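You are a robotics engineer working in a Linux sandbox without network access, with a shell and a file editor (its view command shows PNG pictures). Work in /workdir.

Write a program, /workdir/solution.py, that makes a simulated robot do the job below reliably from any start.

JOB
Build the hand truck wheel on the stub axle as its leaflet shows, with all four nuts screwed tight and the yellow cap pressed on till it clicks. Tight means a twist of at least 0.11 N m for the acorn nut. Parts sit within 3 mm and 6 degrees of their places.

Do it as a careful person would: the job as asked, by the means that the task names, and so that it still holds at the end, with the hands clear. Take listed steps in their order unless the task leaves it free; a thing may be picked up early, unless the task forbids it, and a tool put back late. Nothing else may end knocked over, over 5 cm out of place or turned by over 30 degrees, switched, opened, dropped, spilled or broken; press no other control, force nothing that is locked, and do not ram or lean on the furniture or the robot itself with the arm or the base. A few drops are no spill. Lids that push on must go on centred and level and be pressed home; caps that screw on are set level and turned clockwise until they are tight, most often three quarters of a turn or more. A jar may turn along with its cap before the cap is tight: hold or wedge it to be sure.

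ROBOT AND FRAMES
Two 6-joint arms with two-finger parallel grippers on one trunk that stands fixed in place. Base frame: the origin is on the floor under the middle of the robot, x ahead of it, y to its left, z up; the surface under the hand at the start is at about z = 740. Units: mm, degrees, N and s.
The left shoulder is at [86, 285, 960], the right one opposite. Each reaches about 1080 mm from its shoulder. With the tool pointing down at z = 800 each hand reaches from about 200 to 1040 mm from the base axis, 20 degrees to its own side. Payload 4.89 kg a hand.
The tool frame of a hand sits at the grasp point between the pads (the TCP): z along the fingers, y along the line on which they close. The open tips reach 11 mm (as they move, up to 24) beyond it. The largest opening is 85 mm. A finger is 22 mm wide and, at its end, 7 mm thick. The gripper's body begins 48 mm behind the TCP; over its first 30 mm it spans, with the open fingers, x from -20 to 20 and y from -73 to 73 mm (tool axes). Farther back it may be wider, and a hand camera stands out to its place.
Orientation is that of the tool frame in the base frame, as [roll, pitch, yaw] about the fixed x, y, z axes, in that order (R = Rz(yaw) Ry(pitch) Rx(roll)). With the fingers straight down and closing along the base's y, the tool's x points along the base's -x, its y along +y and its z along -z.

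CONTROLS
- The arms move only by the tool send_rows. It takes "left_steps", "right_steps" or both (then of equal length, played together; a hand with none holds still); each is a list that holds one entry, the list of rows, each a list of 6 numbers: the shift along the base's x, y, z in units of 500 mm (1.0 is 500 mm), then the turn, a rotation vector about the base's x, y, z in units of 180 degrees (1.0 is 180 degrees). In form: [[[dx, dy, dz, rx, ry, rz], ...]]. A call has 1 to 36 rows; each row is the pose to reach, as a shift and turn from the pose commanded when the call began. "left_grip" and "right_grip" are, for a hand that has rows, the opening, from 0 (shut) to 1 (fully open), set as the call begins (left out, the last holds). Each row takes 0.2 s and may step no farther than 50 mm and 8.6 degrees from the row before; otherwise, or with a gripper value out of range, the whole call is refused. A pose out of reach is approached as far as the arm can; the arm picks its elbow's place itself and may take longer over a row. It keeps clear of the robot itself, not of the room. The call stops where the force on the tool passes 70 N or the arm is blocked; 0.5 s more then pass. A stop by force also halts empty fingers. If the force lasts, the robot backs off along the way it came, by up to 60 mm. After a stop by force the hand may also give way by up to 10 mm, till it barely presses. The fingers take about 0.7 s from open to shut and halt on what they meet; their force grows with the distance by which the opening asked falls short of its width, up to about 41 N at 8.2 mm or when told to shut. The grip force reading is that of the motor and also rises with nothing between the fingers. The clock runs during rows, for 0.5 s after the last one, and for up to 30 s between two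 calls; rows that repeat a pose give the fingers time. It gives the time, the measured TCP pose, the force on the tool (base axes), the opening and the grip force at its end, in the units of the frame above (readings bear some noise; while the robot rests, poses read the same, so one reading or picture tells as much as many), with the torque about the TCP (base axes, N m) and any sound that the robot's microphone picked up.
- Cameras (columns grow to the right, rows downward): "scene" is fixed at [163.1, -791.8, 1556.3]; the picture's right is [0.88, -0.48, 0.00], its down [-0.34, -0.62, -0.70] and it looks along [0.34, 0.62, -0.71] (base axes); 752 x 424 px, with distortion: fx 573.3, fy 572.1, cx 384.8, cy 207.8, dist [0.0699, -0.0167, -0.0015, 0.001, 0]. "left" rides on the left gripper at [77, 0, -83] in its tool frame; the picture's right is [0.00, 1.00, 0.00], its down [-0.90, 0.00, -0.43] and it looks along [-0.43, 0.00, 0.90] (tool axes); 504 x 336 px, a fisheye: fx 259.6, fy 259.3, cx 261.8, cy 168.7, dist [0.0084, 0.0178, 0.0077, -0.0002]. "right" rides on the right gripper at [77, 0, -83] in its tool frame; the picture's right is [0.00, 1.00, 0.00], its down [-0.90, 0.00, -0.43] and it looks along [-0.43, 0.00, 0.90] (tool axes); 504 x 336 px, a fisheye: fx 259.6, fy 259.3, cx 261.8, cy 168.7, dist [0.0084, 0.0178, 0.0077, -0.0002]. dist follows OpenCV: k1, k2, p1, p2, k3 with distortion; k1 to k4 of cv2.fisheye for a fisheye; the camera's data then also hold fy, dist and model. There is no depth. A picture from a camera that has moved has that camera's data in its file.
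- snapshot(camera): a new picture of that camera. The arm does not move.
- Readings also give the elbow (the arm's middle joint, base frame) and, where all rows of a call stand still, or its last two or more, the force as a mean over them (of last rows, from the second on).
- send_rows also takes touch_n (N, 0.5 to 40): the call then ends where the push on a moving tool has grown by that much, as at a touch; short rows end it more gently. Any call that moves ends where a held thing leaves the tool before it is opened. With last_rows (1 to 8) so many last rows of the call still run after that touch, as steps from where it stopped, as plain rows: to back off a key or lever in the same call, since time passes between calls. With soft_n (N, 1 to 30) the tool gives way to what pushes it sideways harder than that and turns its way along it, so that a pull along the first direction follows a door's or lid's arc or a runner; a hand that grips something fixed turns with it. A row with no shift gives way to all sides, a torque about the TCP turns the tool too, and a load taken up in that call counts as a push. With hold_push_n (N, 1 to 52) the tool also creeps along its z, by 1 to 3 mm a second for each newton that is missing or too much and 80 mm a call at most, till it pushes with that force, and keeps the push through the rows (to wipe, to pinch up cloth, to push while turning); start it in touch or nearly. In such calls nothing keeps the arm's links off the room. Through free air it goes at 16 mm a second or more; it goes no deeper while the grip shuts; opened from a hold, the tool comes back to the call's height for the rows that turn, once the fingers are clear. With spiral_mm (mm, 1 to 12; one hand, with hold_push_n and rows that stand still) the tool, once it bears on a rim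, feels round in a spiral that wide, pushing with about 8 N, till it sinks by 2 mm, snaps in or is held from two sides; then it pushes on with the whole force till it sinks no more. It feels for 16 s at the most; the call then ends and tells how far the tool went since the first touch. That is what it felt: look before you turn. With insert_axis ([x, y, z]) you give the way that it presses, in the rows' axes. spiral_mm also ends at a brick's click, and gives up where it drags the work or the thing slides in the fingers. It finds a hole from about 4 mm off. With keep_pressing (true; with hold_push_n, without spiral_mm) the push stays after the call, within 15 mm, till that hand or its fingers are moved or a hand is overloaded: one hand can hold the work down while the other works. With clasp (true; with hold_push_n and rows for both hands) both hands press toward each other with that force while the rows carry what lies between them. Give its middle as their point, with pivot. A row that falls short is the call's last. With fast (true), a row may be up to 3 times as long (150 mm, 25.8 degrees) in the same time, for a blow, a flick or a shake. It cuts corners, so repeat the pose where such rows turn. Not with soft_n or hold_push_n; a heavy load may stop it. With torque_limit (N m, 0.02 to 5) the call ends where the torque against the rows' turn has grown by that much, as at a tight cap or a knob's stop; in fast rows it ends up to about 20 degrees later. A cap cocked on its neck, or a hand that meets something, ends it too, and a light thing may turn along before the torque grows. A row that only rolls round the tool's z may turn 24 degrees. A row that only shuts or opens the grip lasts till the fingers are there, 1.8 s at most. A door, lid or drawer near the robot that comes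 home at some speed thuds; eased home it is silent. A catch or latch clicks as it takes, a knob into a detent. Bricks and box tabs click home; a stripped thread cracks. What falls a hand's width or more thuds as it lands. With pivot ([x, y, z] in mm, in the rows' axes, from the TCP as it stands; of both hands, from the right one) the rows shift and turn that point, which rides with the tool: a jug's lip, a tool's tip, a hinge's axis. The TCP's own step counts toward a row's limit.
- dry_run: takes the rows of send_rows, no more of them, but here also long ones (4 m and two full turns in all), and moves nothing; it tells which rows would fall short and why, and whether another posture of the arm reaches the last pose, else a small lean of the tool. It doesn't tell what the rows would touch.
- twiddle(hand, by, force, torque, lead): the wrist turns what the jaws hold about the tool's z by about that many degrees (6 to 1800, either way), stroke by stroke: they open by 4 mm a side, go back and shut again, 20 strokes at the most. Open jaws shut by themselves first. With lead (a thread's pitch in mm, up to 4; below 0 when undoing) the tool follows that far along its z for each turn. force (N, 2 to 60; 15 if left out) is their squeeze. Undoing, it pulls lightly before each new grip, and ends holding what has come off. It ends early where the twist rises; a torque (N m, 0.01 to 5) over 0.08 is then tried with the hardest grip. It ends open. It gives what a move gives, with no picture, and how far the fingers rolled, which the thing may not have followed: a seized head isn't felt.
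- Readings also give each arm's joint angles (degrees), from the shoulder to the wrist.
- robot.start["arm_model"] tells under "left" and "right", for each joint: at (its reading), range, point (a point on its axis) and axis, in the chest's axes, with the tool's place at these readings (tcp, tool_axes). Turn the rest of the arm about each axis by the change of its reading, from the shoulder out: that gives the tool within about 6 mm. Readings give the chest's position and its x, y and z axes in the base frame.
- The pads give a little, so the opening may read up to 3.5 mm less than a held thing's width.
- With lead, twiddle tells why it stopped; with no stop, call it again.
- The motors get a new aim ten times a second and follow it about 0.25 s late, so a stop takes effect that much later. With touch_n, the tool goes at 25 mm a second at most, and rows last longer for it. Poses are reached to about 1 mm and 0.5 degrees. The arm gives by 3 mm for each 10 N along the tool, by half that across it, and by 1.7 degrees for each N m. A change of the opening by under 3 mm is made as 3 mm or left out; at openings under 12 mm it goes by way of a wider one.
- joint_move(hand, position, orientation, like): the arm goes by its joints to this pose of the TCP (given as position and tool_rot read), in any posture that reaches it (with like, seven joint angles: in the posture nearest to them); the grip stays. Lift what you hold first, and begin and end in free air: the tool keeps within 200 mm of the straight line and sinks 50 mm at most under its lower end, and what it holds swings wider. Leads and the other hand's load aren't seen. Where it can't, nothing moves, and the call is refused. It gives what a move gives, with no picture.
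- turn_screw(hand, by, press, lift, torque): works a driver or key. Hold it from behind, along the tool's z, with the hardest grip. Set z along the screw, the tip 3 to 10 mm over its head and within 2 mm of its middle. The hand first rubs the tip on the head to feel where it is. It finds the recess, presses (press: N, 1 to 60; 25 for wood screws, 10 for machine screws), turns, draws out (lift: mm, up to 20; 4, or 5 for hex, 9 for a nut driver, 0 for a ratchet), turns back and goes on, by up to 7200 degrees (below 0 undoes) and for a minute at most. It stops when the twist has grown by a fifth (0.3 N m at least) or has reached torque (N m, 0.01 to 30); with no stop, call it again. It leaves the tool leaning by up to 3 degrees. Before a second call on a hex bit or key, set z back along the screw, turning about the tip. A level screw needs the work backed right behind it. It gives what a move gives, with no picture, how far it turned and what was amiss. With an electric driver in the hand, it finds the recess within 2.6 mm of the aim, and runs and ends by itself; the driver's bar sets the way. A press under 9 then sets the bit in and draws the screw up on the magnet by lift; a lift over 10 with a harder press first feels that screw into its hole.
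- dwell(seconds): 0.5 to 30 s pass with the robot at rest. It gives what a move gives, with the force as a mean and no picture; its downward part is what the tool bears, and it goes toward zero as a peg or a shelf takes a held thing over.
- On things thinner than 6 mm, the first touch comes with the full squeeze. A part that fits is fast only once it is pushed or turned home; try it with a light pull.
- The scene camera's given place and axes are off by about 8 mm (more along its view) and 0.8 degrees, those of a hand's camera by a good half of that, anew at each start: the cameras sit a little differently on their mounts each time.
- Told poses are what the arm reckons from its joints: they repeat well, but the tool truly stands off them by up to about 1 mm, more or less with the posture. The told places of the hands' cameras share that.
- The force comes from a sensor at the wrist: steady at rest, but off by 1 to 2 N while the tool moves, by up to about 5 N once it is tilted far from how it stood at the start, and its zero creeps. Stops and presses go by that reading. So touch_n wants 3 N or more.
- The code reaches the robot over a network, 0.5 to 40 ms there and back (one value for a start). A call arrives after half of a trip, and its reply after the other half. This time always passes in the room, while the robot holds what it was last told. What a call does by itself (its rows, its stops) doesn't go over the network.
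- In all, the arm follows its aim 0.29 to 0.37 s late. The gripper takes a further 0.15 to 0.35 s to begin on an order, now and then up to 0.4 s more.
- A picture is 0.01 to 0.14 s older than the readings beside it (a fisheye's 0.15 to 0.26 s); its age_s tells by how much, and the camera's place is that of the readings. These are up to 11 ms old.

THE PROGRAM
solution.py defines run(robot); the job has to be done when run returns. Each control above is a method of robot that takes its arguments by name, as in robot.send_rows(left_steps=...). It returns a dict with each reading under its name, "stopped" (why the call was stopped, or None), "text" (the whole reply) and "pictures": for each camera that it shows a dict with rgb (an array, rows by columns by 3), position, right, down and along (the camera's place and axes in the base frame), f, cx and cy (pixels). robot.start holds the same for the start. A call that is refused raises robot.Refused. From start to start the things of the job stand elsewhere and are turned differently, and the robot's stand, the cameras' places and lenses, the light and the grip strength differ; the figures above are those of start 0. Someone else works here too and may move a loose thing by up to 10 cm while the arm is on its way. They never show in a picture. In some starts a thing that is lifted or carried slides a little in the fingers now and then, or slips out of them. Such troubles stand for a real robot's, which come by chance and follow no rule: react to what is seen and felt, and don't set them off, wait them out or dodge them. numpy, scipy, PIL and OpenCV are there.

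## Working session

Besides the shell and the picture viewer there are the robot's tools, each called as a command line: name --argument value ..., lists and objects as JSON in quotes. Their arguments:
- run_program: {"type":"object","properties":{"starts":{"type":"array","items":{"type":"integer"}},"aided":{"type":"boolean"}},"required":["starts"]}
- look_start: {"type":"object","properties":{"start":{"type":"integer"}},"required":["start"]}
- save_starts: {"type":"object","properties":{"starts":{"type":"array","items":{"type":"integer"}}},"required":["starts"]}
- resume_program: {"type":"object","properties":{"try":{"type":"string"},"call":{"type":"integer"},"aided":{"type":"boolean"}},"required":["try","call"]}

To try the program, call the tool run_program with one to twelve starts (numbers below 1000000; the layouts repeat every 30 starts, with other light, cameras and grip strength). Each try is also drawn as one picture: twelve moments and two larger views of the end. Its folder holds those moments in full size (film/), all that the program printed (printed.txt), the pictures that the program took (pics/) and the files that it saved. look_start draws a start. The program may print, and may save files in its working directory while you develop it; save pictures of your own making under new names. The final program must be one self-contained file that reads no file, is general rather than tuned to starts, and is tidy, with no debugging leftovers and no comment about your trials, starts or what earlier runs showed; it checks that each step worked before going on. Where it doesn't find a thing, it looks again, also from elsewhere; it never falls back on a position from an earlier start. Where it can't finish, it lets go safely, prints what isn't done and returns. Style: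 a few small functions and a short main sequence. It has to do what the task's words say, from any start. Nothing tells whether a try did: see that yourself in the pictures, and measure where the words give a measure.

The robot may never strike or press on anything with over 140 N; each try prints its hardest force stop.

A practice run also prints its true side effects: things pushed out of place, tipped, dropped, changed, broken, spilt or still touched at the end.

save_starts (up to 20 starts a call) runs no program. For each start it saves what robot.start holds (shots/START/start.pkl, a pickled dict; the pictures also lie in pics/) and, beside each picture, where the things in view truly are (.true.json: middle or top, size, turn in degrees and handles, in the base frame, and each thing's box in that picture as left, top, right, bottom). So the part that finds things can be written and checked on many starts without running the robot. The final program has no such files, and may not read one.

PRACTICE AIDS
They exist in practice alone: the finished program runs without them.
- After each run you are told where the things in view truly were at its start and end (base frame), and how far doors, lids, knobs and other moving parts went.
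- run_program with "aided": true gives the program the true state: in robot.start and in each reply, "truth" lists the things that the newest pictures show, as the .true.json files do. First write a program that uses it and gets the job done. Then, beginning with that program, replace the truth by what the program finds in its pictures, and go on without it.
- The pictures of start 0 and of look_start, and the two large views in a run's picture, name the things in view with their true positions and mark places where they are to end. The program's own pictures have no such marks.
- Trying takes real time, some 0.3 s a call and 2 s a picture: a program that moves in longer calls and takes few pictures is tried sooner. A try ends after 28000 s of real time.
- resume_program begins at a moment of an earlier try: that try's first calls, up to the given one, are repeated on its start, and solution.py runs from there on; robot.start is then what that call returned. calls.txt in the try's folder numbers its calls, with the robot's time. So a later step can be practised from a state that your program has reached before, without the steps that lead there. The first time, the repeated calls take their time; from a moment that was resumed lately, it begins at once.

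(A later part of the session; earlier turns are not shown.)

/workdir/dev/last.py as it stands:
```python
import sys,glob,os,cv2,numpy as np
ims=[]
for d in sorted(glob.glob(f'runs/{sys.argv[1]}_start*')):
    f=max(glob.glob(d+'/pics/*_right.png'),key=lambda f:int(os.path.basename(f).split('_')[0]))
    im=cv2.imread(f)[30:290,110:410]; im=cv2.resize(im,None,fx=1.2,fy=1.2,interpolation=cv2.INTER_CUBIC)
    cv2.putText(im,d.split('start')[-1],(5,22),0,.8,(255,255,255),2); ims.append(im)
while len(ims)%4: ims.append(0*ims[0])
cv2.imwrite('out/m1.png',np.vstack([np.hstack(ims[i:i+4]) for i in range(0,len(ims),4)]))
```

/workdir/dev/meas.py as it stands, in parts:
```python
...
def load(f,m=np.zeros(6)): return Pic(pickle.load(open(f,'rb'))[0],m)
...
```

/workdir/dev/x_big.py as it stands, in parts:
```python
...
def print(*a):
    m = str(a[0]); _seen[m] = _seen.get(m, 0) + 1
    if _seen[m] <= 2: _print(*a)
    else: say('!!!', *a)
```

View /workdir/out/m1.png

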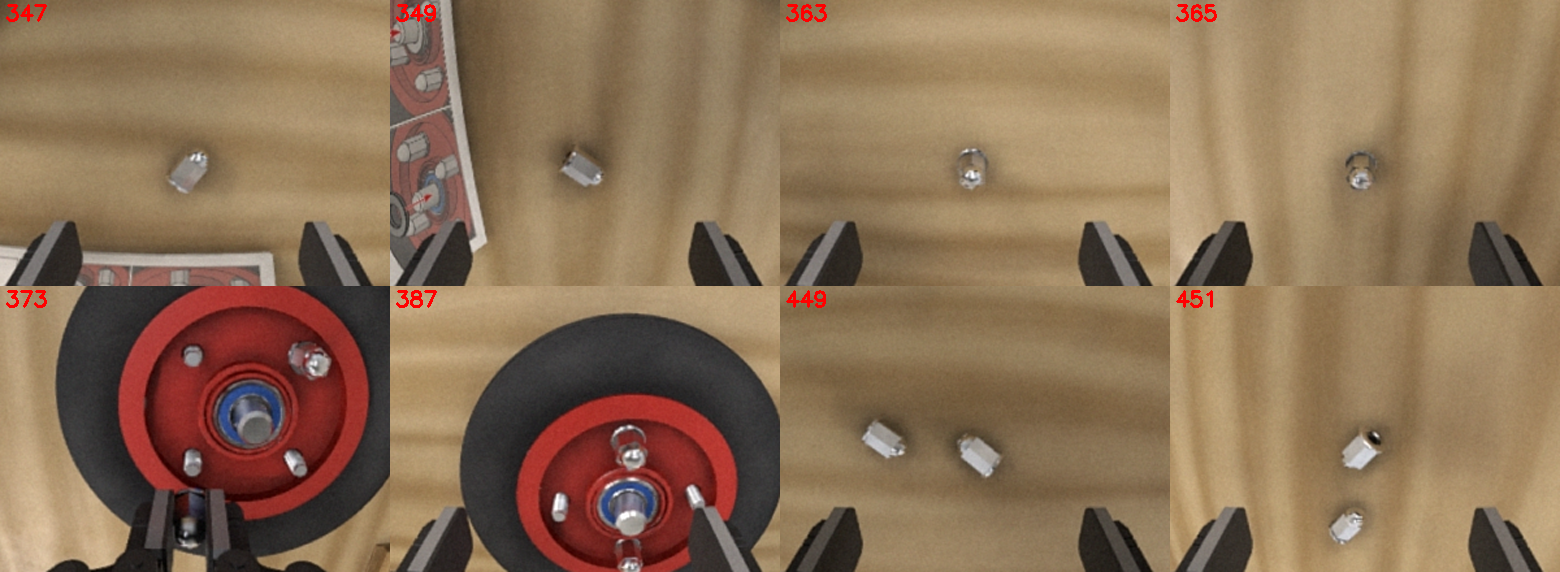

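```bash
cd /workdir && grep -n "QUARTERS *=" solution.py; python3 - <<'E'
import json,numpy as np,cv2
ims=[]
for n in (285,373,387,490):
    j=json.load(open(f'runs/051_start161/pics/{n:03d}_right.json'))
    print(n,{k:(np.round(v,2).tolist() if k in('position','right') else None) for k,v in j.items() if k in('position','right')}, 'yaw of right', round(np.degrees(np.arctan2(j['right'][1],j['right'][0])),1))
    im=cv2.imread(f'runs/051_start161/pics/{n:03d}_right.png'); im=cv2.resize(im,None,fx=1.5,fy=1.5,interpolation=cv2.INTER_CUBIC); cv2.putText(im,str(n),(5,25),0,.9,(0,0,255),2); ims.append(im)
cv2.imwrite('out/m1.png',np.vstack([np.hstack(ims[:2]),np.hstack(ims[2:])]))
E
grep -n "def aim" -A48 solution.py; grep -n "def slip_on" -A32 solution.py
```

```text
18:QUARTERS = 0, 90, 180, 270
285 {'position': [642.1, -199.6, 962.7], 'right': [-1.0, -0.0, 0.0]} yaw of right -179.8
373 {'position': [587.1, -98.8, 963.4], 'right': [1.0, 0.01, -0.0]} yaw of right 0.3
387 {'position': [511.6, -173.7, 965.0], 'right': [0.01, 1.0, -0.0]} yaw of right 89.7
490 {'position': [562.7, -168.0, 963.2], 'right': [-0.75, 0.66, -0.0]} yaw of right 138.8
1362:def aim(cell, step):
1363-    """Holds the part over its site, checks in a picture how it sits in the fingers and lines it up."""
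1364-    arm, table, hold = cell.right, cell.table, cell.right.hold
1365-
1366-    def pose(quarter):
1367-        over = np.array([*table.site(step)[:2], TABLE + AXLE_HEIGHT + 15])
1368-        return hold.tool_pose(over, turn(Z, table.wheel_yaw + quarter))
1369-
1370-    quarter = min(QUARTERS, key=lambda q: cell.effort(arm, *pose(q), hold.width, table.posts()))
1371-    cell.go(arm, *pose(quarter))
1372-    view = arm.look()
1373-    check_seat(view, hold, *arm.measured())
1374-    if step.stud is not None and not table.find_wheel(view):
1375-        raise Trouble('the studs do not show clearly')
1376-    arm.move([pose(quarter)])
1377-
1378-
1379-def foot_height(arm):
1380-    at, tool = arm.measured()
1381-    return (at + tool @ arm.hold.foot)[2] - TABLE
1382-
1383-
1384-def slip_on(arm, step):
1385-    """Lowers the held part onto the axle or stud as far as it or the fingers go."""
1386-    def sink():
1387-        arm.lower(foot_height(arm) - goal + (4 if step.drive else 1.5), 7, [foot_height(arm) - step.entry])
1388-
1389-    def stuck():
1390-        return foot_height(arm) > (goal + step.entry) / 2
1391-
1392-    goal = max(step.seat + step.drive, step.ledge - arm.hold.foot[2] + tip_reach(arm.hold.width))
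1393-    over, arm.heard = arm.at - (foot_height(arm) - step.entry) * Z, ''
1394-    sink()
1395-    if step.kind == 'tire':     # held by one side, it would cock in a spiral
1396-        for shift in arc(0, 0, 1.6, 1.6, range(0, 600, 100)):
1397-            if stuck():
1398-                arm.move([(over + [*shift, 0], arm.tool)])
1399-                sink()
1400-    elif stuck():
1401-        arm.play([(arm.at, arm.tool)], hold_push_n=10, spiral_mm=4)
1402-    if stuck() or step.kind == 'nut' and foot_height(arm) < goal - 3:
1403-        raise Trouble(f'the {step.kind} does not go on')
1404-
1405-
1406-def press_home(arm):
1407-    arm.lower(9, 19)
1408-    if 'snap' not in arm.heard and 'click' not in arm.heard:
1409-        raise Trouble('the cap did not click')
1410-
1384:def slip_on(arm, step):
1385-    """Lowers the held part onto the axle or stud as far as it or the fingers go."""
1386-    def sink():
1387-        arm.lower(foot_height(arm) - goal + (4 if step.drive else 1.5), 7, [foot_height(arm) - step.entry])
1388-
1389-    def stuck():
1390-        return foot_height(arm) > (goal + step.entry) / 2
1391-
1392-    goal = max(step.seat + step.drive, step.ledge - arm.hold.foot[2] + tip_reach(arm.hold.width))
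1393-    over, arm.heard = arm.at - (foot_height(arm) - step.entry) * Z, ''
1394-    sink()
1395-    if step.kind == 'tire':     # held by one side, it would cock in a spiral
1396-        for shift in arc(0, 0, 1.6, 1.6, range(0, 600, 100)):
1397-            if stuck():
1398-                arm.move([(over + [*shift, 0], arm.tool)])
1399-                sink()
1400-    elif stuck():
1401-        arm.play([(arm.at, arm.tool)], hold_push_n=10, spiral_mm=4)
1402-    if stuck() or step.kind == 'nut' and foot_height(arm) < goal - 3:
1403-        raise Trouble(f'the {step.kind} does not go on')
1404-
1405-
1406-def press_home(arm):
1407-    arm.lower(9, 19)
1408-    if 'snap' not in arm.heard and 'click' not in arm.heard:
1409-        raise Trouble('the cap did not click')
1410-
1411-
1412-def tighten(arm, idle):
1413-    """Nudges the nut on until the twist over idle is ample or forces the fingers apart, then eases off.
1414-    True if the nut is tight."""
1415-    twists, most, gap = [], 0., arm.read('finger_gap')
1416-    for nudge in range(14):
```

View /workdir/out/m1.png

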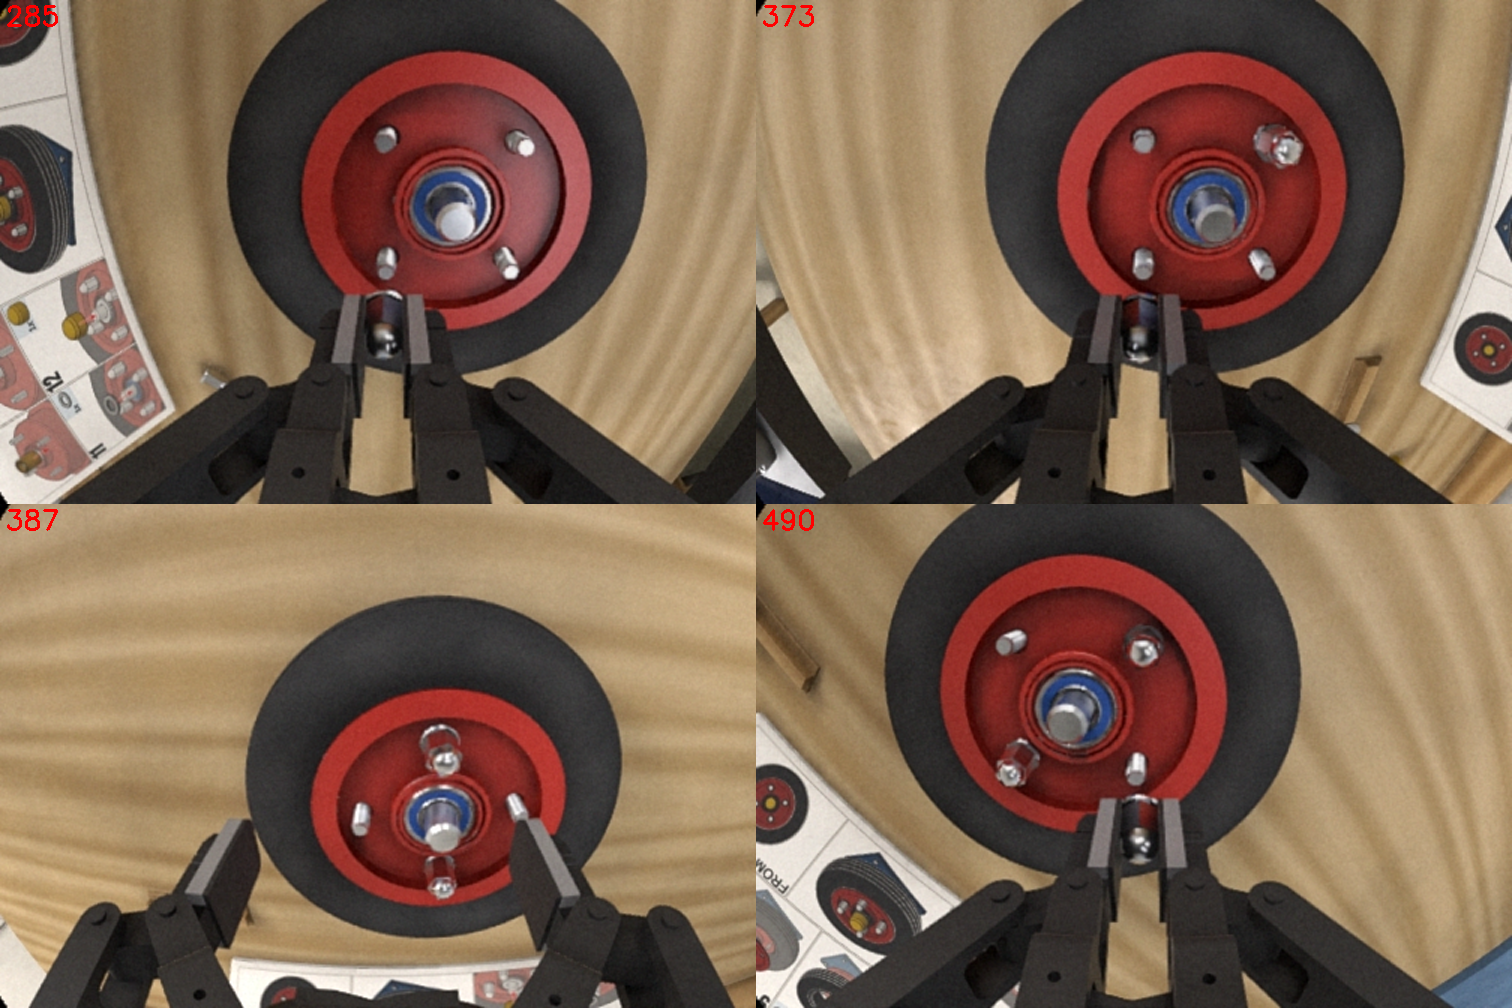

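run_program --starts '[175,176,177,178,179,180,181,182,183,184,185,186]'

```text
start 175: the program ran to its end; ended at 1120 s after 676 calls; force stops 0; side effects: none; picture: runs/052_start175/film.png
truly, at the start (base frame, mm): axle collar middle [842.0, -342.0, 748.0], turned 77.0 degrees; axle washer middle [780.0, -178.0, 755.0], turned -90.0 degrees; ball bearing middle [706.0, -12.0, 745.0], turned 167.0 degrees; wheel hub middle [491.0, -181.0, 766.0], turned 120.0 degrees; spacer sleeve middle [656.0, -206.0, 752.0], turned -78.0 degrees; ball bearing middle [797.0, -456.0, 745.0], turned -119.0 degrees; foam tire middle [553.0, 208.0, 766.0], turned 105.0 degrees; rim plate middle [589.0, -446.0, 746.0], turned -167.0 degrees; axle washer middle [777.0, -236.0, 755.0], turned -89.0 degrees; acorn nut middle [609.0, 414.0, 747.0], turned -173.0 degrees; acorn nut middle [768.0, 278.0, 747.0], turned -24.0 degrees; acorn nut middle [785.0, 216.0, 747.0], turned -57.0 degrees; acorn nut middle [579.0, 465.0, 747.0], turned 104.0 degrees; axle cap middle [638.0, -270.0, 751.0], turned -100.0 degrees
truly, at the end (base frame, mm): axle washer middle [615.0, 0.0, 821.0], turned -23.0 degrees; wheel hub middle [616.0, 1.0, 799.0], turned 89.0 degrees; foam tire middle [616.0, 0.0, 795.0], turned 118.0 degrees; rim plate middle [616.0, 1.0, 813.0], turned -91.0 degrees; acorn nut middle [589.0, 29.0, 821.0], turned -14.0 degrees; acorn nut middle [588.0, -25.0, 821.0], turned -132.0 degrees; acorn nut middle [643.0, 28.0, 821.0], turned -14.0 degrees; acorn nut middle [642.0, -26.0, 821.0], turned -137.0 degrees; axle cap middle [615.0, 0.0, 834.0], turned -74.0 degrees
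The wheel is built.

start 176: the program ran to its end; ended at 1070 s after 632 calls; force stops 0; side effects: none; picture: runs/052_start176/film.png
truly, at the start (base frame, mm): axle collar middle [746.0, 6.0, 748.0], turned -44.0 degrees; axle washer middle [830.0, -328.0, 755.0], turned -90.0 degrees; ball bearing middle [564.0, -381.0, 745.0], turned 85.0 degrees; wheel hub middle [544.0, -209.0, 766.0], turned -161.0 degrees; spacer sleeve middle [706.0, -255.0, 752.0], turned 148.0 degrees; ball bearing middle [783.0, -480.0, 745.0], turned -105.0 degrees; foam tire middle [520.0, 78.0, 766.0], turned 165.0 degrees; rim plate middle [501.0, -511.0, 746.0], turned -24.0 degrees; axle washer middle [828.0, -397.0, 755.0], turned -85.0 degrees; acorn nut middle [892.0, 272.0, 747.0], turned -89.0 degrees; acorn nut middle [676.0, 186.0, 747.0], turned -38.0 degrees; acorn nut middle [857.0, 46.0, 747.0], turned 132.0 degrees; acorn nut middle [728.0, 187.0, 747.0], turned -79.0 degrees; axle cap middle [746.0, -578.0, 751.0], turned 97.0 degrees
truly, at the end (base frame, mm): axle washer middle [665.0, -150.0, 821.0], turned -22.0 degrees; wheel hub middle [666.0, -149.0, 799.0], turned 178.0 degrees; foam tire middle [665.0, -149.0, 795.0], turned 105.0 degrees; rim plate middle [666.0, -150.0, 813.0], turned -2.0 degrees; acorn nut middle [692.0, -177.0, 821.0], turned -15.0 degrees; acorn nut middle [638.0, -175.0, 821.0], turned -134.0 degrees; acorn nut middle [693.0, -123.0, 821.0], turned -135.0 degrees; acorn nut middle [640.0, -121.0, 821.0], turned -136.0 degrees; axle cap middle [665.0, -150.0, 834.0], turned 128.0 degrees; filter cover middle [640.0, 760.0, 773.0], turned -90.0 degrees
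The wheel is built.

start 177: the program ran to its end; ended at 1013 s after 655 calls; force stops 0; side effects: none; picture: runs/052_start177/film.png
truly, at the start (base frame, mm): axle collar middle [801.0, -301.0, 748.0], turned -129.0 degrees; axle washer middle [730.0, -228.0, 755.0], turned -90.0 degrees; ball bearing middle [550.0, -251.0, 745.0], turned -86.0 degrees; wheel hub middle [428.0, -145.0, 766.0], turned 78.0 degrees; spacer sleeve middle [702.0, -141.0, 752.0], turned 104.0 degrees; ball bearing middle [720.0, -399.0, 745.0], turned -13.0 degrees; foam tire middle [454.0, 172.0, 766.0], turned 172.0 degrees; rim plate middle [390.0, -420.0, 746.0], turned 22.0 degrees; axle washer middle [730.0, -292.0, 755.0], turned -90.0 degrees; acorn nut middle [669.0, 459.0, 747.0], turned 62.0 degrees; acorn nut middle [507.0, 383.0, 747.0], turned -10.0 degrees; acorn nut middle [673.0, 172.0, 747.0], turned -11.0 degrees; acorn nut middle [677.0, 40.0, 747.0], turned -16.0 degrees; axle cap middle [522.0, -347.0, 751.0], turned 23.0 degrees; wheel leaflet middle [836.0, 42.0, 873.0], turned -89.0 degrees
truly, at the end (base frame, mm): wheel hub middle [565.0, -49.0, 799.0], turned 90.0 degrees; foam tire middle [564.0, -49.0, 795.0], turned 161.0 degrees; rim plate middle [565.0, -49.0, 813.0], turned 90.0 degrees; axle washer middle [565.0, -50.0, 821.0], turned -67.0 degrees; acorn nut middle [592.0, -76.0, 821.0], turned 45.0 degrees; acorn nut middle [538.0, -22.0, 821.0], turned -136.0 degrees; acorn nut middle [538.0, -76.0, 821.0], turned -133.0 degrees; acorn nut middle [592.0, -23.0, 821.0], turned 18.0 degrees; axle cap middle [565.0, -50.0, 834.0], turned 50.0 degrees
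The wheel is built.

start 178: the program ran to its end; ended at 1146 s after 683 calls; force stops 0; side effects: none; picture: runs/052_start178/film.png
truly, at the start (base frame, mm): axle collar middle [381.0, -318.0, 748.0], turned 39.0 degrees; axle washer middle [727.0, -277.0, 755.0], turned -89.0 degrees; ball bearing middle [579.0, -247.0, 745.0], turned 170.0 degrees; wheel hub middle [422.0, -198.0, 766.0], turned 20.0 degrees; spacer sleeve middle [669.0, -173.0, 752.0], turned -21.0 degrees; ball bearing middle [414.0, -394.0, 745.0], turned -74.0 degrees; foam tire middle [625.0, 128.0, 766.0], turned 96.0 degrees; rim plate middle [782.0, -498.0, 746.0], turned -127.0 degrees; axle washer middle [730.0, -342.0, 755.0], turned -90.0 degrees; acorn nut middle [317.0, 121.0, 747.0], turned -132.0 degrees; acorn nut middle [446.0, 213.0, 747.0], turned -143.0 degrees; acorn nut middle [529.0, 346.0, 747.0], turned -130.0 degrees; acorn nut middle [715.0, -135.0, 747.0], turned 63.0 degrees; axle cap middle [676.0, -241.0, 751.0], turned 16.0 degrees
truly, at the end (base frame, mm): axle collar middle [565.0, -99.0, 762.0], turned 34.0 degrees; axle washer middle [565.0, -100.0, 821.0], turned -41.0 degrees; ball bearing middle [565.0, -100.0, 778.0], turned 174.0 degrees; wheel hub middle [565.0, -100.0, 799.0], turned 2.0 degrees; spacer sleeve middle [565.0, -100.0, 796.0], turned -24.0 degrees; ball bearing middle [565.0, -100.0, 814.0], turned -58.0 degrees; foam tire middle [564.0, -100.0, 795.0], turned 50.0 degrees; rim plate middle [565.0, -100.0, 813.0], turned -88.0 degrees; axle washer middle [565.0, -100.0, 771.0], turned -14.0 degrees; acorn nut middle [538.0, -74.0, 821.0], turned -135.0 degrees; acorn nut middle [539.0, -127.0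, 821.0], turned -131.0 degrees; acorn nut middle [593.0, -126.0, 821.0], turned -11.0 degrees; acorn nut middle [591.0, -72.0, 821.0], turned -42.0 degrees; axle cap middle [565.0, -100.0, 834.0], turned 52.0 degrees; filter cover middle [540.0, 810.0, 773.0], turned -90.0 degrees
The wheel is built.

start 179: the program ran to its end; ended at 1212 s after 748 calls; force stops 0; side effects: none; picture: runs/052_start179/film.png
truly, at the start (base frame, mm): axle collar middle [521.0, -166.0, 748.0], turned -104.0 degrees; axle washer middle [780.0, -328.0, 755.0], turned -90.0 degrees; ball bearing middle [378.0, -249.0, 745.0], turned 97.0 degrees; wheel hub middle [599.0, -324.0, 766.0], turned -63.0 degrees; spacer sleeve middle [412.0, -129.0, 752.0], turned 168.0 degrees; ball bearing middle [737.0, -498.0, 745.0], turned -146.0 degrees; foam tire middle [467.0, 51.0, 766.0], turned -9.0 degrees; rim plate middle [525.0, -535.0, 746.0], turned -83.0 degrees; axle washer middle [776.0, -397.0, 755.0], turned -95.0 degrees; acorn nut middle [858.0, 213.0, 747.0], turned 47.0 degrees; acorn nut middle [808.0, 235.0, 747.0], turned -109.0 degrees; acorn nut middle [647.0, 26.0, 747.0], turned 128.0 degrees; acorn nut middle [565.0, 253.0, 747.0], turned -121.0 degrees; axle cap middle [922.0, -376.0, 751.0], turned -162.0 degrees; wheel leaflet middle [922.0, -126.0, 873.0], turned -90.0 degrees
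truly, at the end (base frame, mm): axle washer middle [615.0, -150.0, 821.0], turned -44.0 degrees; ball bearing middle [615.0, -150.0, 814.0], turned 119.0 degrees; wheel hub middle [616.0, -149.0, 799.0], turned -90.0 degrees; foam tire middle [616.0, -149.0, 795.0], turned -10.0 degrees; rim plate middle [616.0, -149.0, 813.0], turned 1.0 degrees; acorn nut middle [642.0, -176.0, 821.0], turned -77.0 degrees; acorn nut middle [589.0, -122.0, 821.0], turned -17.0 degrees; acorn nut middle [642.0, -122.0, 821.0], turned -72.0 degrees; acorn nut middle [589.0, -176.0, 821.0], turned -133.0 degrees; axle cap middle [615.0, -150.0, 834.0], turned -149.0 degrees; filter cover middle [590.0, 760.0, 773.0], turned -90.0 degrees
the fingers missed the bearing
the nut slipped out of the fingers
the nut slipped out of the fingers
The wheel is built.

start 180: the program ran to its end; ended at 1091 s after 662 calls; force stops 0; side effects: none; picture: runs/052_start180/film.png
truly, at the start (base frame, mm): axle collar middle [702.0, -16.0, 748.0], turned 174.0 degrees; axle washer middle [730.0, -278.0, 755.0], turned -90.0 degrees; ball bearing middle [695.0, -86.0, 745.0], turned -16.0 degrees; wheel hub middle [365.0, -105.0, 766.0], turned 107.0 degrees; spacer sleeve middle [604.0, -504.0, 752.0], turned 86.0 degrees; ball bearing middle [875.0, -421.0, 745.0], turned 177.0 degrees; foam tire middle [651.0, 138.0, 766.0], turned -107.0 degrees; rim plate middle [433.0, -301.0, 746.0], turned 69.0 degrees; axle washer middle [730.0, -342.0, 755.0], turned -90.0 degrees; acorn nut middle [532.0, 345.0, 747.0], turned -119.0 degrees; acorn nut middle [647.0, 422.0, 747.0], turned -18.0 degrees; acorn nut middle [362.0, 109.0, 747.0], turned 2.0 degrees;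 acorn nut middle [773.0, 322.0, 747.0], turned -59.0 degrees; axle cap middle [595.0, -384.0, 751.0], turned -178.0 degrees; wheel leaflet middle [896.0, -114.0, 873.0], turned -88.0 degrees
truly, at the end (base frame, mm): axle washer middle [565.0, -100.0, 821.0], turned -25.0 degrees; wheel hub middle [565.0, -99.0, 799.0], turned 88.0 degrees; foam tire middle [565.0, -99.0, 795.0], turned -95.0 degrees; rim plate middle [565.0, -99.0, 813.0], turned 88.0 degrees; acorn nut middle [537.0, -125.0, 821.0], turned -134.0 degrees; acorn nut middle [591.0, -126.0, 821.0], turned -18.0 degrees; acorn nut middle [593.0, -73.0, 821.0], turned -17.0 degrees; acorn nut middle [539.0, -71.0, 821.0], turned -76.0 degrees; axle cap middle [565.0, -100.0, 834.0], turned -148.0 degrees; filter cover middle [540.0, 810.0, 773.0], turned -90.0 degrees
the fingers missed the rim
The wheel is built.

start 181: the program ran to its end; ended at 1288 s after 769 calls; force stops 0; side effects: none; picture: runs/052_start181/film.png
truly, at the start (base frame, mm): axle collar middle [442.0, -138.0, 748.0], turned -161.0 degrees; axle washer middle [775.0, -224.0, 755.0], turned -89.0 degrees; ball bearing middle [736.0, -90.0, 745.0], turned 113.0 degrees; wheel hub middle [408.0, -273.0, 766.0], turned -84.0 degrees; spacer sleeve middle [536.0, -76.0, 752.0], turned 79.0 degrees; ball bearing middle [710.0, -403.0, 745.0], turned 110.0 degrees; foam tire middle [473.0, 216.0, 766.0], turned 127.0 degrees; rim plate middle [629.0, -520.0, 746.0], turned -160.0 degrees; axle washer middle [780.0, -292.0, 755.0], turned -90.0 degrees; acorn nut middle [676.0, 231.0, 747.0], turned 22.0 degrees; acorn nut middle [755.0, 63.0, 747.0], turned 119.0 degrees; acorn nut middle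 [703.0, 287.0, 747.0], turned 159.0 degrees; acorn nut middle [704.0, 25.0, 747.0], turned 121.0 degrees; axle cap middle [724.0, -200.0, 751.0], turned -157.0 degrees
truly, at the end (base frame, mm): axle collar middle [615.0, -50.0, 762.0], turned -153.0 degrees; axle washer middle [615.0, -50.0, 771.0], turned -49.0 degrees; ball bearing middle [615.0, -50.0, 778.0], turned 116.0 degrees; wheel hub middle [615.0, -49.0, 799.0], turned -92.0 degrees; spacer sleeve middle [615.0, -50.0, 796.0], turned 69.0 degrees; ball bearing middle [615.0, -50.0, 814.0], turned 117.0 degrees; foam tire middle [615.0, -48.0, 795.0], turned 82.0 degrees; rim plate middle [615.0, -49.0, 813.0], turned -93.0 degrees; axle washer middle [615.0, -50.0, 821.0], turned -92.0 degrees; acorn nut middle [589.0, -21.0, 821.0], turned 162.0 degrees; acorn nut middle [587.0, -75.0, 821.0], turned -135.0 degrees; acorn nut middle [641.0, -77.0, 821.0], turned -20.0 degrees; acorn nut middle [643.0, -23.0, 821.0], turned -77.0 degrees; axle cap middle [615.0, -50.0, 834.0], turned -175.0 degrees
the washer slipped out of the fingers
the fingers missed the washer
The wheel is built.

start 182: the program ran to its end; ended at 972 s after 633 calls; force stops 0; side effects: none; picture: runs/052_start182/film.png
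truly, at the start (base frame, mm): axle collar middle [599.0, -276.0, 748.0], turned 15.0 degrees; axle washer middle [880.0, -378.0, 755.0], turned -90.0 degrees; ball bearing middle [815.0, -318.0, 745.0], turned 140.0 degrees; wheel hub middle [607.0, -405.0, 766.0], turned 0.0 degrees; spacer sleeve middle [622.0, -575.0, 752.0], turned 148.0 degrees; ball bearing middle [956.0, -500.0, 745.0], turned 15.0 degrees; foam tire middle [516.0, -95.0, 766.0], turned 25.0 degrees; rim plate middle [809.0, -590.0, 746.0], turned -137.0 degrees; axle washer middle [876.0, -450.0, 755.0], turned -89.0 degrees; acorn nut middle [866.0, 85.0, 747.0], turned -110.0 degrees; acorn nut middle [501.0, 94.0, 747.0], turned -16.0 degrees; acorn nut middle [869.0, 226.0, 747.0], turned 169.0 degrees; acorn nut middle [731.0, 181.0, 747.0], turned -102.0 degrees; axle cap middle [1042.0, -518.0, 751.0], turned 20.0 degrees
truly, at the end (base frame, mm): axle washer middle [715.0, -200.0, 821.0], turned -18.0 degrees; wheel hub middle [715.0, -199.0, 799.0], turned -2.0 degrees; ball bearing middle [715.0, -200.0, 814.0], turned 27.0 degrees; foam tire middle [714.0, -199.0, 795.0], turned -24.0 degrees; rim plate middle [715.0, -199.0, 813.0], turned 177.0 degrees; acorn nut middle [743.0, -173.0, 821.0], turned -139.0 degrees; acorn nut middle [689.0, -171.0, 821.0], turned -167.0 degrees; acorn nut middle [741.0, -227.0, 821.0], turned -61.0 degrees; acorn nut middle [687.0, -225.0, 821.0], turned -134.0 degrees; axle cap middle [715.0, -200.0, 834.0], turned 3.0 degrees
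The wheel is built.

start 183: the program ran to its end; ended at 1092 s after 662 calls; force stops 0; side effects: none; picture: runs/052_start183/film.png
truly, at the start (base frame, mm): axle collar middle [358.0, -427.0, 748.0], turned 57.0 degrees; axle washer middle [730.0, -328.0, 755.0], turned -90.0 degrees; ball bearing middle [461.0, -365.0, 745.0], turned 61.0 degrees; wheel hub middle [680.0, -99.0, 766.0], turned -25.0 degrees; spacer sleeve middle [603.0, -326.0, 752.0], turned -102.0 degrees; ball bearing middle [703.0, -226.0, 745.0], turned 75.0 degrees; foam tire middle [502.0, 134.0, 766.0], turned 71.0 degrees; rim plate middle [561.0, -549.0, 746.0], turned 94.0 degrees; axle washer middle [730.0, -392.0, 755.0], turned -90.0 degrees; acorn nut middle [570.0, 344.0, 747.0], turned -176.0 degrees; acorn nut middle [696.0, 138.0, 747.0], turned -29.0 degrees; acorn nut middle [676.0, 265.0, 747.0], turned 46.0 degrees; acorn nut middle [581.0, 299.0, 747.0], turned -124.0 degrees; axle cap middle [450.0, -180.0, 751.0], turned 23.0 degrees; wheel leaflet middle [891.0, -208.0, 873.0], turned -88.0 degrees
truly, at the end (base frame, mm): axle collar middle [565.0, -150.0, 762.0], turned 174.0 degrees; axle washer middle [565.0, -150.0, 771.0], turned -27.0 degrees; ball bearing middle [565.0, -150.0, 814.0], turned 89.0 degrees; wheel hub middle [566.0, -150.0, 799.0], turned -1.0 degrees; spacer sleeve middle [565.0, -150.0, 796.0], turned -104.0 degrees; ball bearing middle [565.0, -150.0, 778.0], turned 118.0 degrees; foam tire middle [566.0, -150.0, 795.0], turned 10.0 degrees; rim plate middle [566.0, -150.0, 813.0], turned 179.0 degrees; axle washer middle [565.0, -150.0, 821.0], turned -72.0 degrees; acorn nut middle [592.0, -177.0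, 821.0], turned -107.0 degrees; acorn nut middle [594.0, -124.0, 821.0], turned -136.0 degrees; acorn nut middle [539.0, -176.0, 821.0], turned -14.0 degrees; acorn nut middle [540.0, -123.0, 821.0], turned -136.0 degrees; axle cap middle [565.0, -150.0, 834.0], turned 7.0 degrees
The wheel is built.

start 184: the program ran to its end; ended at 1160 s after 703 calls; force stops 0; side effects: none; picture: runs/052_start184/film.png
truly, at the start (base frame, mm): axle collar middle [725.0, -155.0, 748.0], turned -173.0 degrees; axle washer middle [780.0, -378.0, 755.0], turned -90.0 degrees; ball bearing middle [730.0, -293.0, 745.0], turned 157.0 degrees; wheel hub middle [508.0, -297.0, 766.0], turned -78.0 degrees; spacer sleeve middle [749.0, -209.0, 752.0], turned 83.0 degrees; ball bearing middle [681.0, -414.0, 745.0], turned 143.0 degrees; foam tire middle [454.0, -20.0, 766.0], turned 174.0 degrees; rim plate middle [517.0, -518.0, 746.0], turned -5.0 degrees; axle washer middle [780.0, -442.0, 755.0], turned -90.0 degrees; acorn nut middle [680.0, -95.0, 747.0], turned -126.0 degrees; acorn nut middle [867.0, 113.0, 747.0], turned 99.0 degrees; acorn nut middle [705.0, 121.0, 747.0], turned 68.0 degrees; acorn nut middle [550.0, 135.0, 747.0], turned 38.0 degrees; axle cap middle [643.0, -327.0, 751.0], turned -140.0 degrees
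truly, at the end (base frame, mm): axle collar middle [615.0, -200.0, 762.0], turned -172.0 degrees; axle washer middle [615.0, -199.0, 771.0], turned -110.0 degrees; ball bearing middle [615.0, -200.0, 778.0], turned 115.0 degrees; wheel hub middle [616.0, -200.0, 799.0], turned -90.0 degrees; spacer sleeve middle [615.0, -200.0, 796.0], turned 87.0 degrees; ball bearing middle [615.0, -200.0, 814.0], turned 150.0 degrees; foam tire middle [615.0, -200.0, 795.0], turned 113.0 degrees; rim plate middle [616.0, -200.0, 813.0], turned -1.0 degrees; axle washer middle [615.0, -199.0, 821.0], turned -86.0 degrees; acorn nut middle [643.0, -173.0, 821.0], turned 166.0 degrees; acorn nut middle [643.0, -227.0, 821.0], turned 177.0 degrees; acorn nut middle [589.0, -227.0, 821.0], turned -165.0 degrees; acorn nut middle [589.0, -173.0, 821.0], turned -136.0 degrees; axle cap middle [615.0, -200.0, 834.0], turned -110.0 degrees
the nut slipped out of the fingers
The wheel is built.

start 185: the program ran to its end; ended at 1062 s after 629 calls; force stops 0; side effects: none; picture: runs/052_start185/film.png
truly, at the start (base frame, mm): axle collar middle [435.0, -79.0, 748.0], turned -43.0 degrees; axle washer middle [730.0, -278.0, 755.0], turned -90.0 degrees; ball bearing middle [735.0, -145.0, 745.0], turned -15.0 degrees; wheel hub middle [403.0, -243.0, 766.0], turned -129.0 degrees; spacer sleeve middle [528.0, -426.0, 752.0], turned -7.0 degrees; ball bearing middle [741.0, -476.0, 745.0], turned -108.0 degrees; foam tire middle [584.0, 151.0, 766.0], turned -146.0 degrees; rim plate middle [477.0, -564.0, 746.0], turned 100.0 degrees; axle washer middle [728.0, -333.0, 755.0], turned -93.0 degrees; acorn nut middle [386.0, -14.0, 747.0], turned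 -88.0 degrees; acorn nut middle [392.0, 325.0, 747.0], turned 159.0 degrees; acorn nut middle [647.0, 333.0, 747.0], turned -39.0 degrees; acorn nut middle [802.0, 297.0, 747.0], turned -56.0 degrees; axle cap middle [634.0, -312.0, 751.0], turned 168.0 degrees; wheel leaflet middle [895.0, -179.0, 873.0], turned -92.0 degrees
truly, at the end (base frame, mm): axle washer middle [565.0, -100.0, 821.0], turned -23.0 degrees; wheel hub middle [566.0, -99.0, 799.0], turned -91.0 degrees; foam tire middle [565.0, -98.0, 795.0], turned -176.0 degrees; rim plate middle [565.0, -99.0, 813.0], turned 180.0 degrees; acorn nut middle [593.0, -73.0, 821.0], turned -135.0 degrees; acorn nut middle [539.0, -72.0, 821.0], turned -15.0 degrees; acorn nut middle [539.0, -126.0, 821.0], turned -162.0 degrees; acorn nut middle [592.0, -126.0, 821.0], turned -77.0 degrees; axle cap middle [565.0, -100.0, 834.0], turned -165.0 degrees; filter cover middle [540.0, 810.0, 773.0], turned -90.0 degrees
The wheel is built.

start 186: the program ran to its end; ended at 1026 s after 644 calls; force stops 0; side effects: none; picture: runs/052_start186/film.png
truly, at the start (base frame, mm): axle collar middle [738.0, -162.0, 748.0], turned 140.0 degrees; axle washer middle [780.0, -328.0, 755.0], turned -90.0 degrees; ball bearing middle [600.0, -243.0, 745.0], turned -100.0 degrees; wheel hub middle [462.0, -235.0, 766.0], turned 93.0 degrees; spacer sleeve middle [661.0, -233.0, 752.0], turned 118.0 degrees; ball bearing middle [794.0, -561.0, 745.0], turned -72.0 degrees; foam tire middle [659.0, 17.0, 766.0], turned -59.0 degrees; rim plate middle [649.0, -369.0, 746.0], turned -121.0 degrees; axle washer middle [776.0, -389.0, 755.0], turned -94.0 degrees; acorn nut middle [422.0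, -70.0, 747.0], turned -148.0 degrees; acorn nut middle [853.0, 288.0, 747.0], turned -170.0 degrees; acorn nut middle [936.0, 188.0, 747.0], turned -103.0 degrees; acorn nut middle [587.0, 185.0, 747.0], turned 4.0 degrees; axle cap middle [700.0, -491.0, 751.0], turned 122.0 degrees; wheel leaflet middle [944.0, -211.0, 873.0], turned -92.0 degrees
truly, at the end (base frame, mm): axle washer middle [615.0, -150.0, 821.0], turned -19.0 degrees; wheel hub middle [615.0, -150.0, 799.0], turned 88.0 degrees; ball bearing middle [615.0, -150.0, 814.0], turned -32.0 degrees; foam tire middle [616.0, -150.0, 795.0], turned -91.0 degrees; rim plate middle [615.0, -150.0, 813.0], turned -92.0 degrees; acorn nut middle [643.0, -124.0, 821.0], turned 106.0 degrees; acorn nut middle [641.0, -178.0, 821.0], turned -78.0 degrees; acorn nut middle [589.0, -122.0, 821.0], turned -19.0 degrees; acorn nut middle [588.0, -176.0, 821.0], turned -136.0 degrees; axle cap middle [615.0, -150.0, 834.0], turned 151.0 degrees
the sleeve slipped out of the fingers
The wheel is built.
```

```bash
cd /workdir && python3 dev/last.py 052 && cmp solution.py out/final_050.py && echo same; grep -n "AMPLE *[,=]\|TIGHT *[,=]" solution.py | head -3; cat runs/05[012]_start*/printed.txt | sort | uniq -c
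```

```text
same
208:TIGHT, AMPLE = .125, .17        # the least twist that counts for a nut and the one aimed at, N m
     36 The wheel is built.
      1 no bearing found
      3 the bearing slipped out of the fingers
      1 the collar slipped out of the fingers
      4 the fingers missed the bearing
      2 the fingers missed the rim
      2 the fingers missed the washer
      1 the nut is not between the fingers
      8 the nut slipped out of the fingers
      1 the rim slipped out of the fingers
      3 the sleeve slipped out of the fingers
      1 the washer slipped out of the fingers
```

View /workdir/out/m1.png

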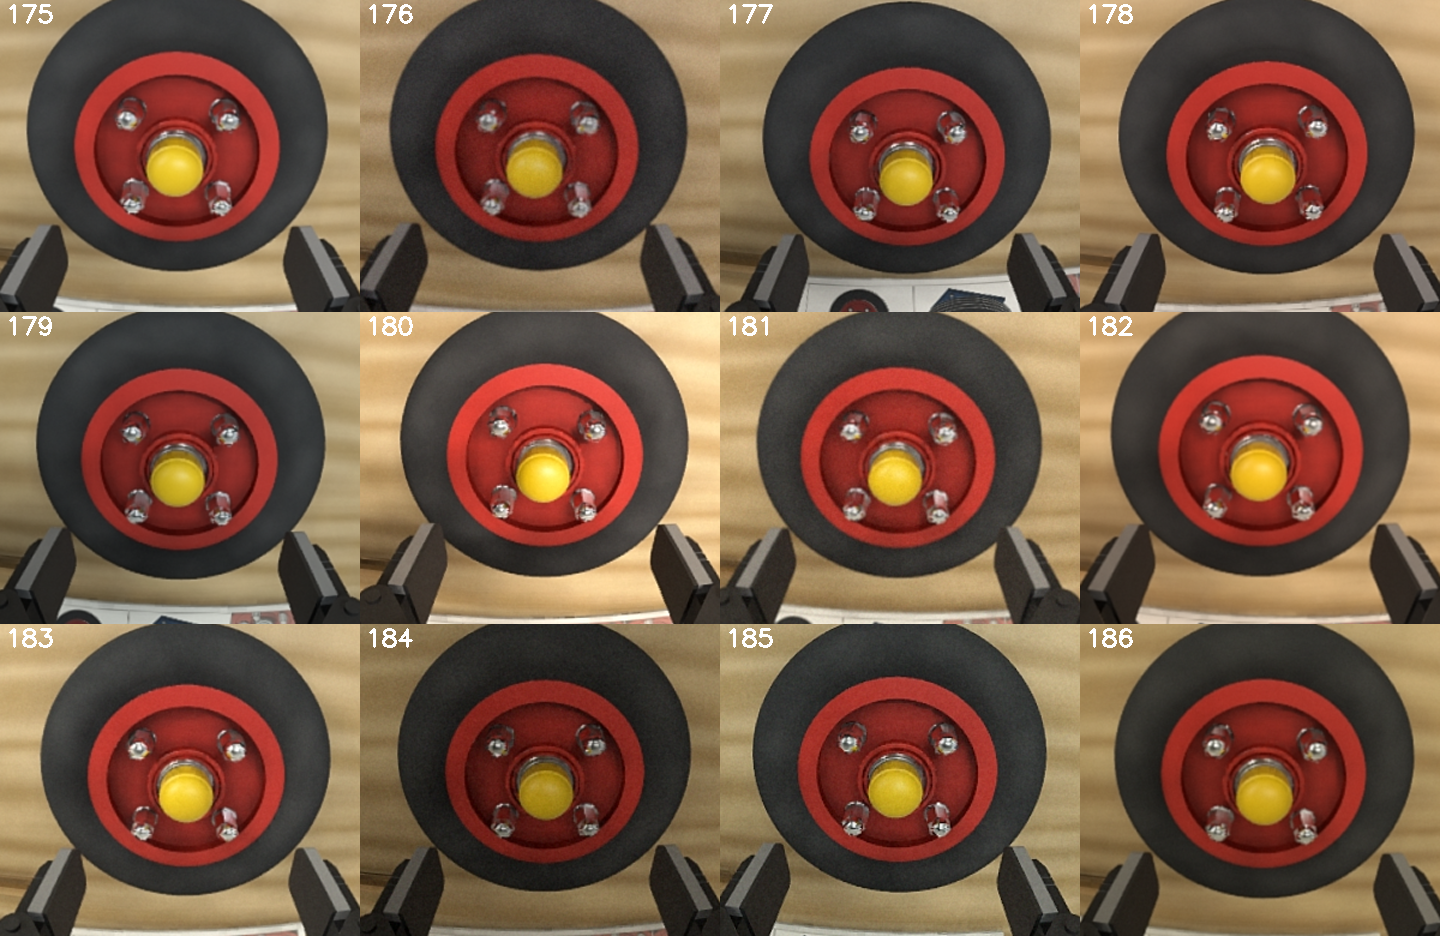

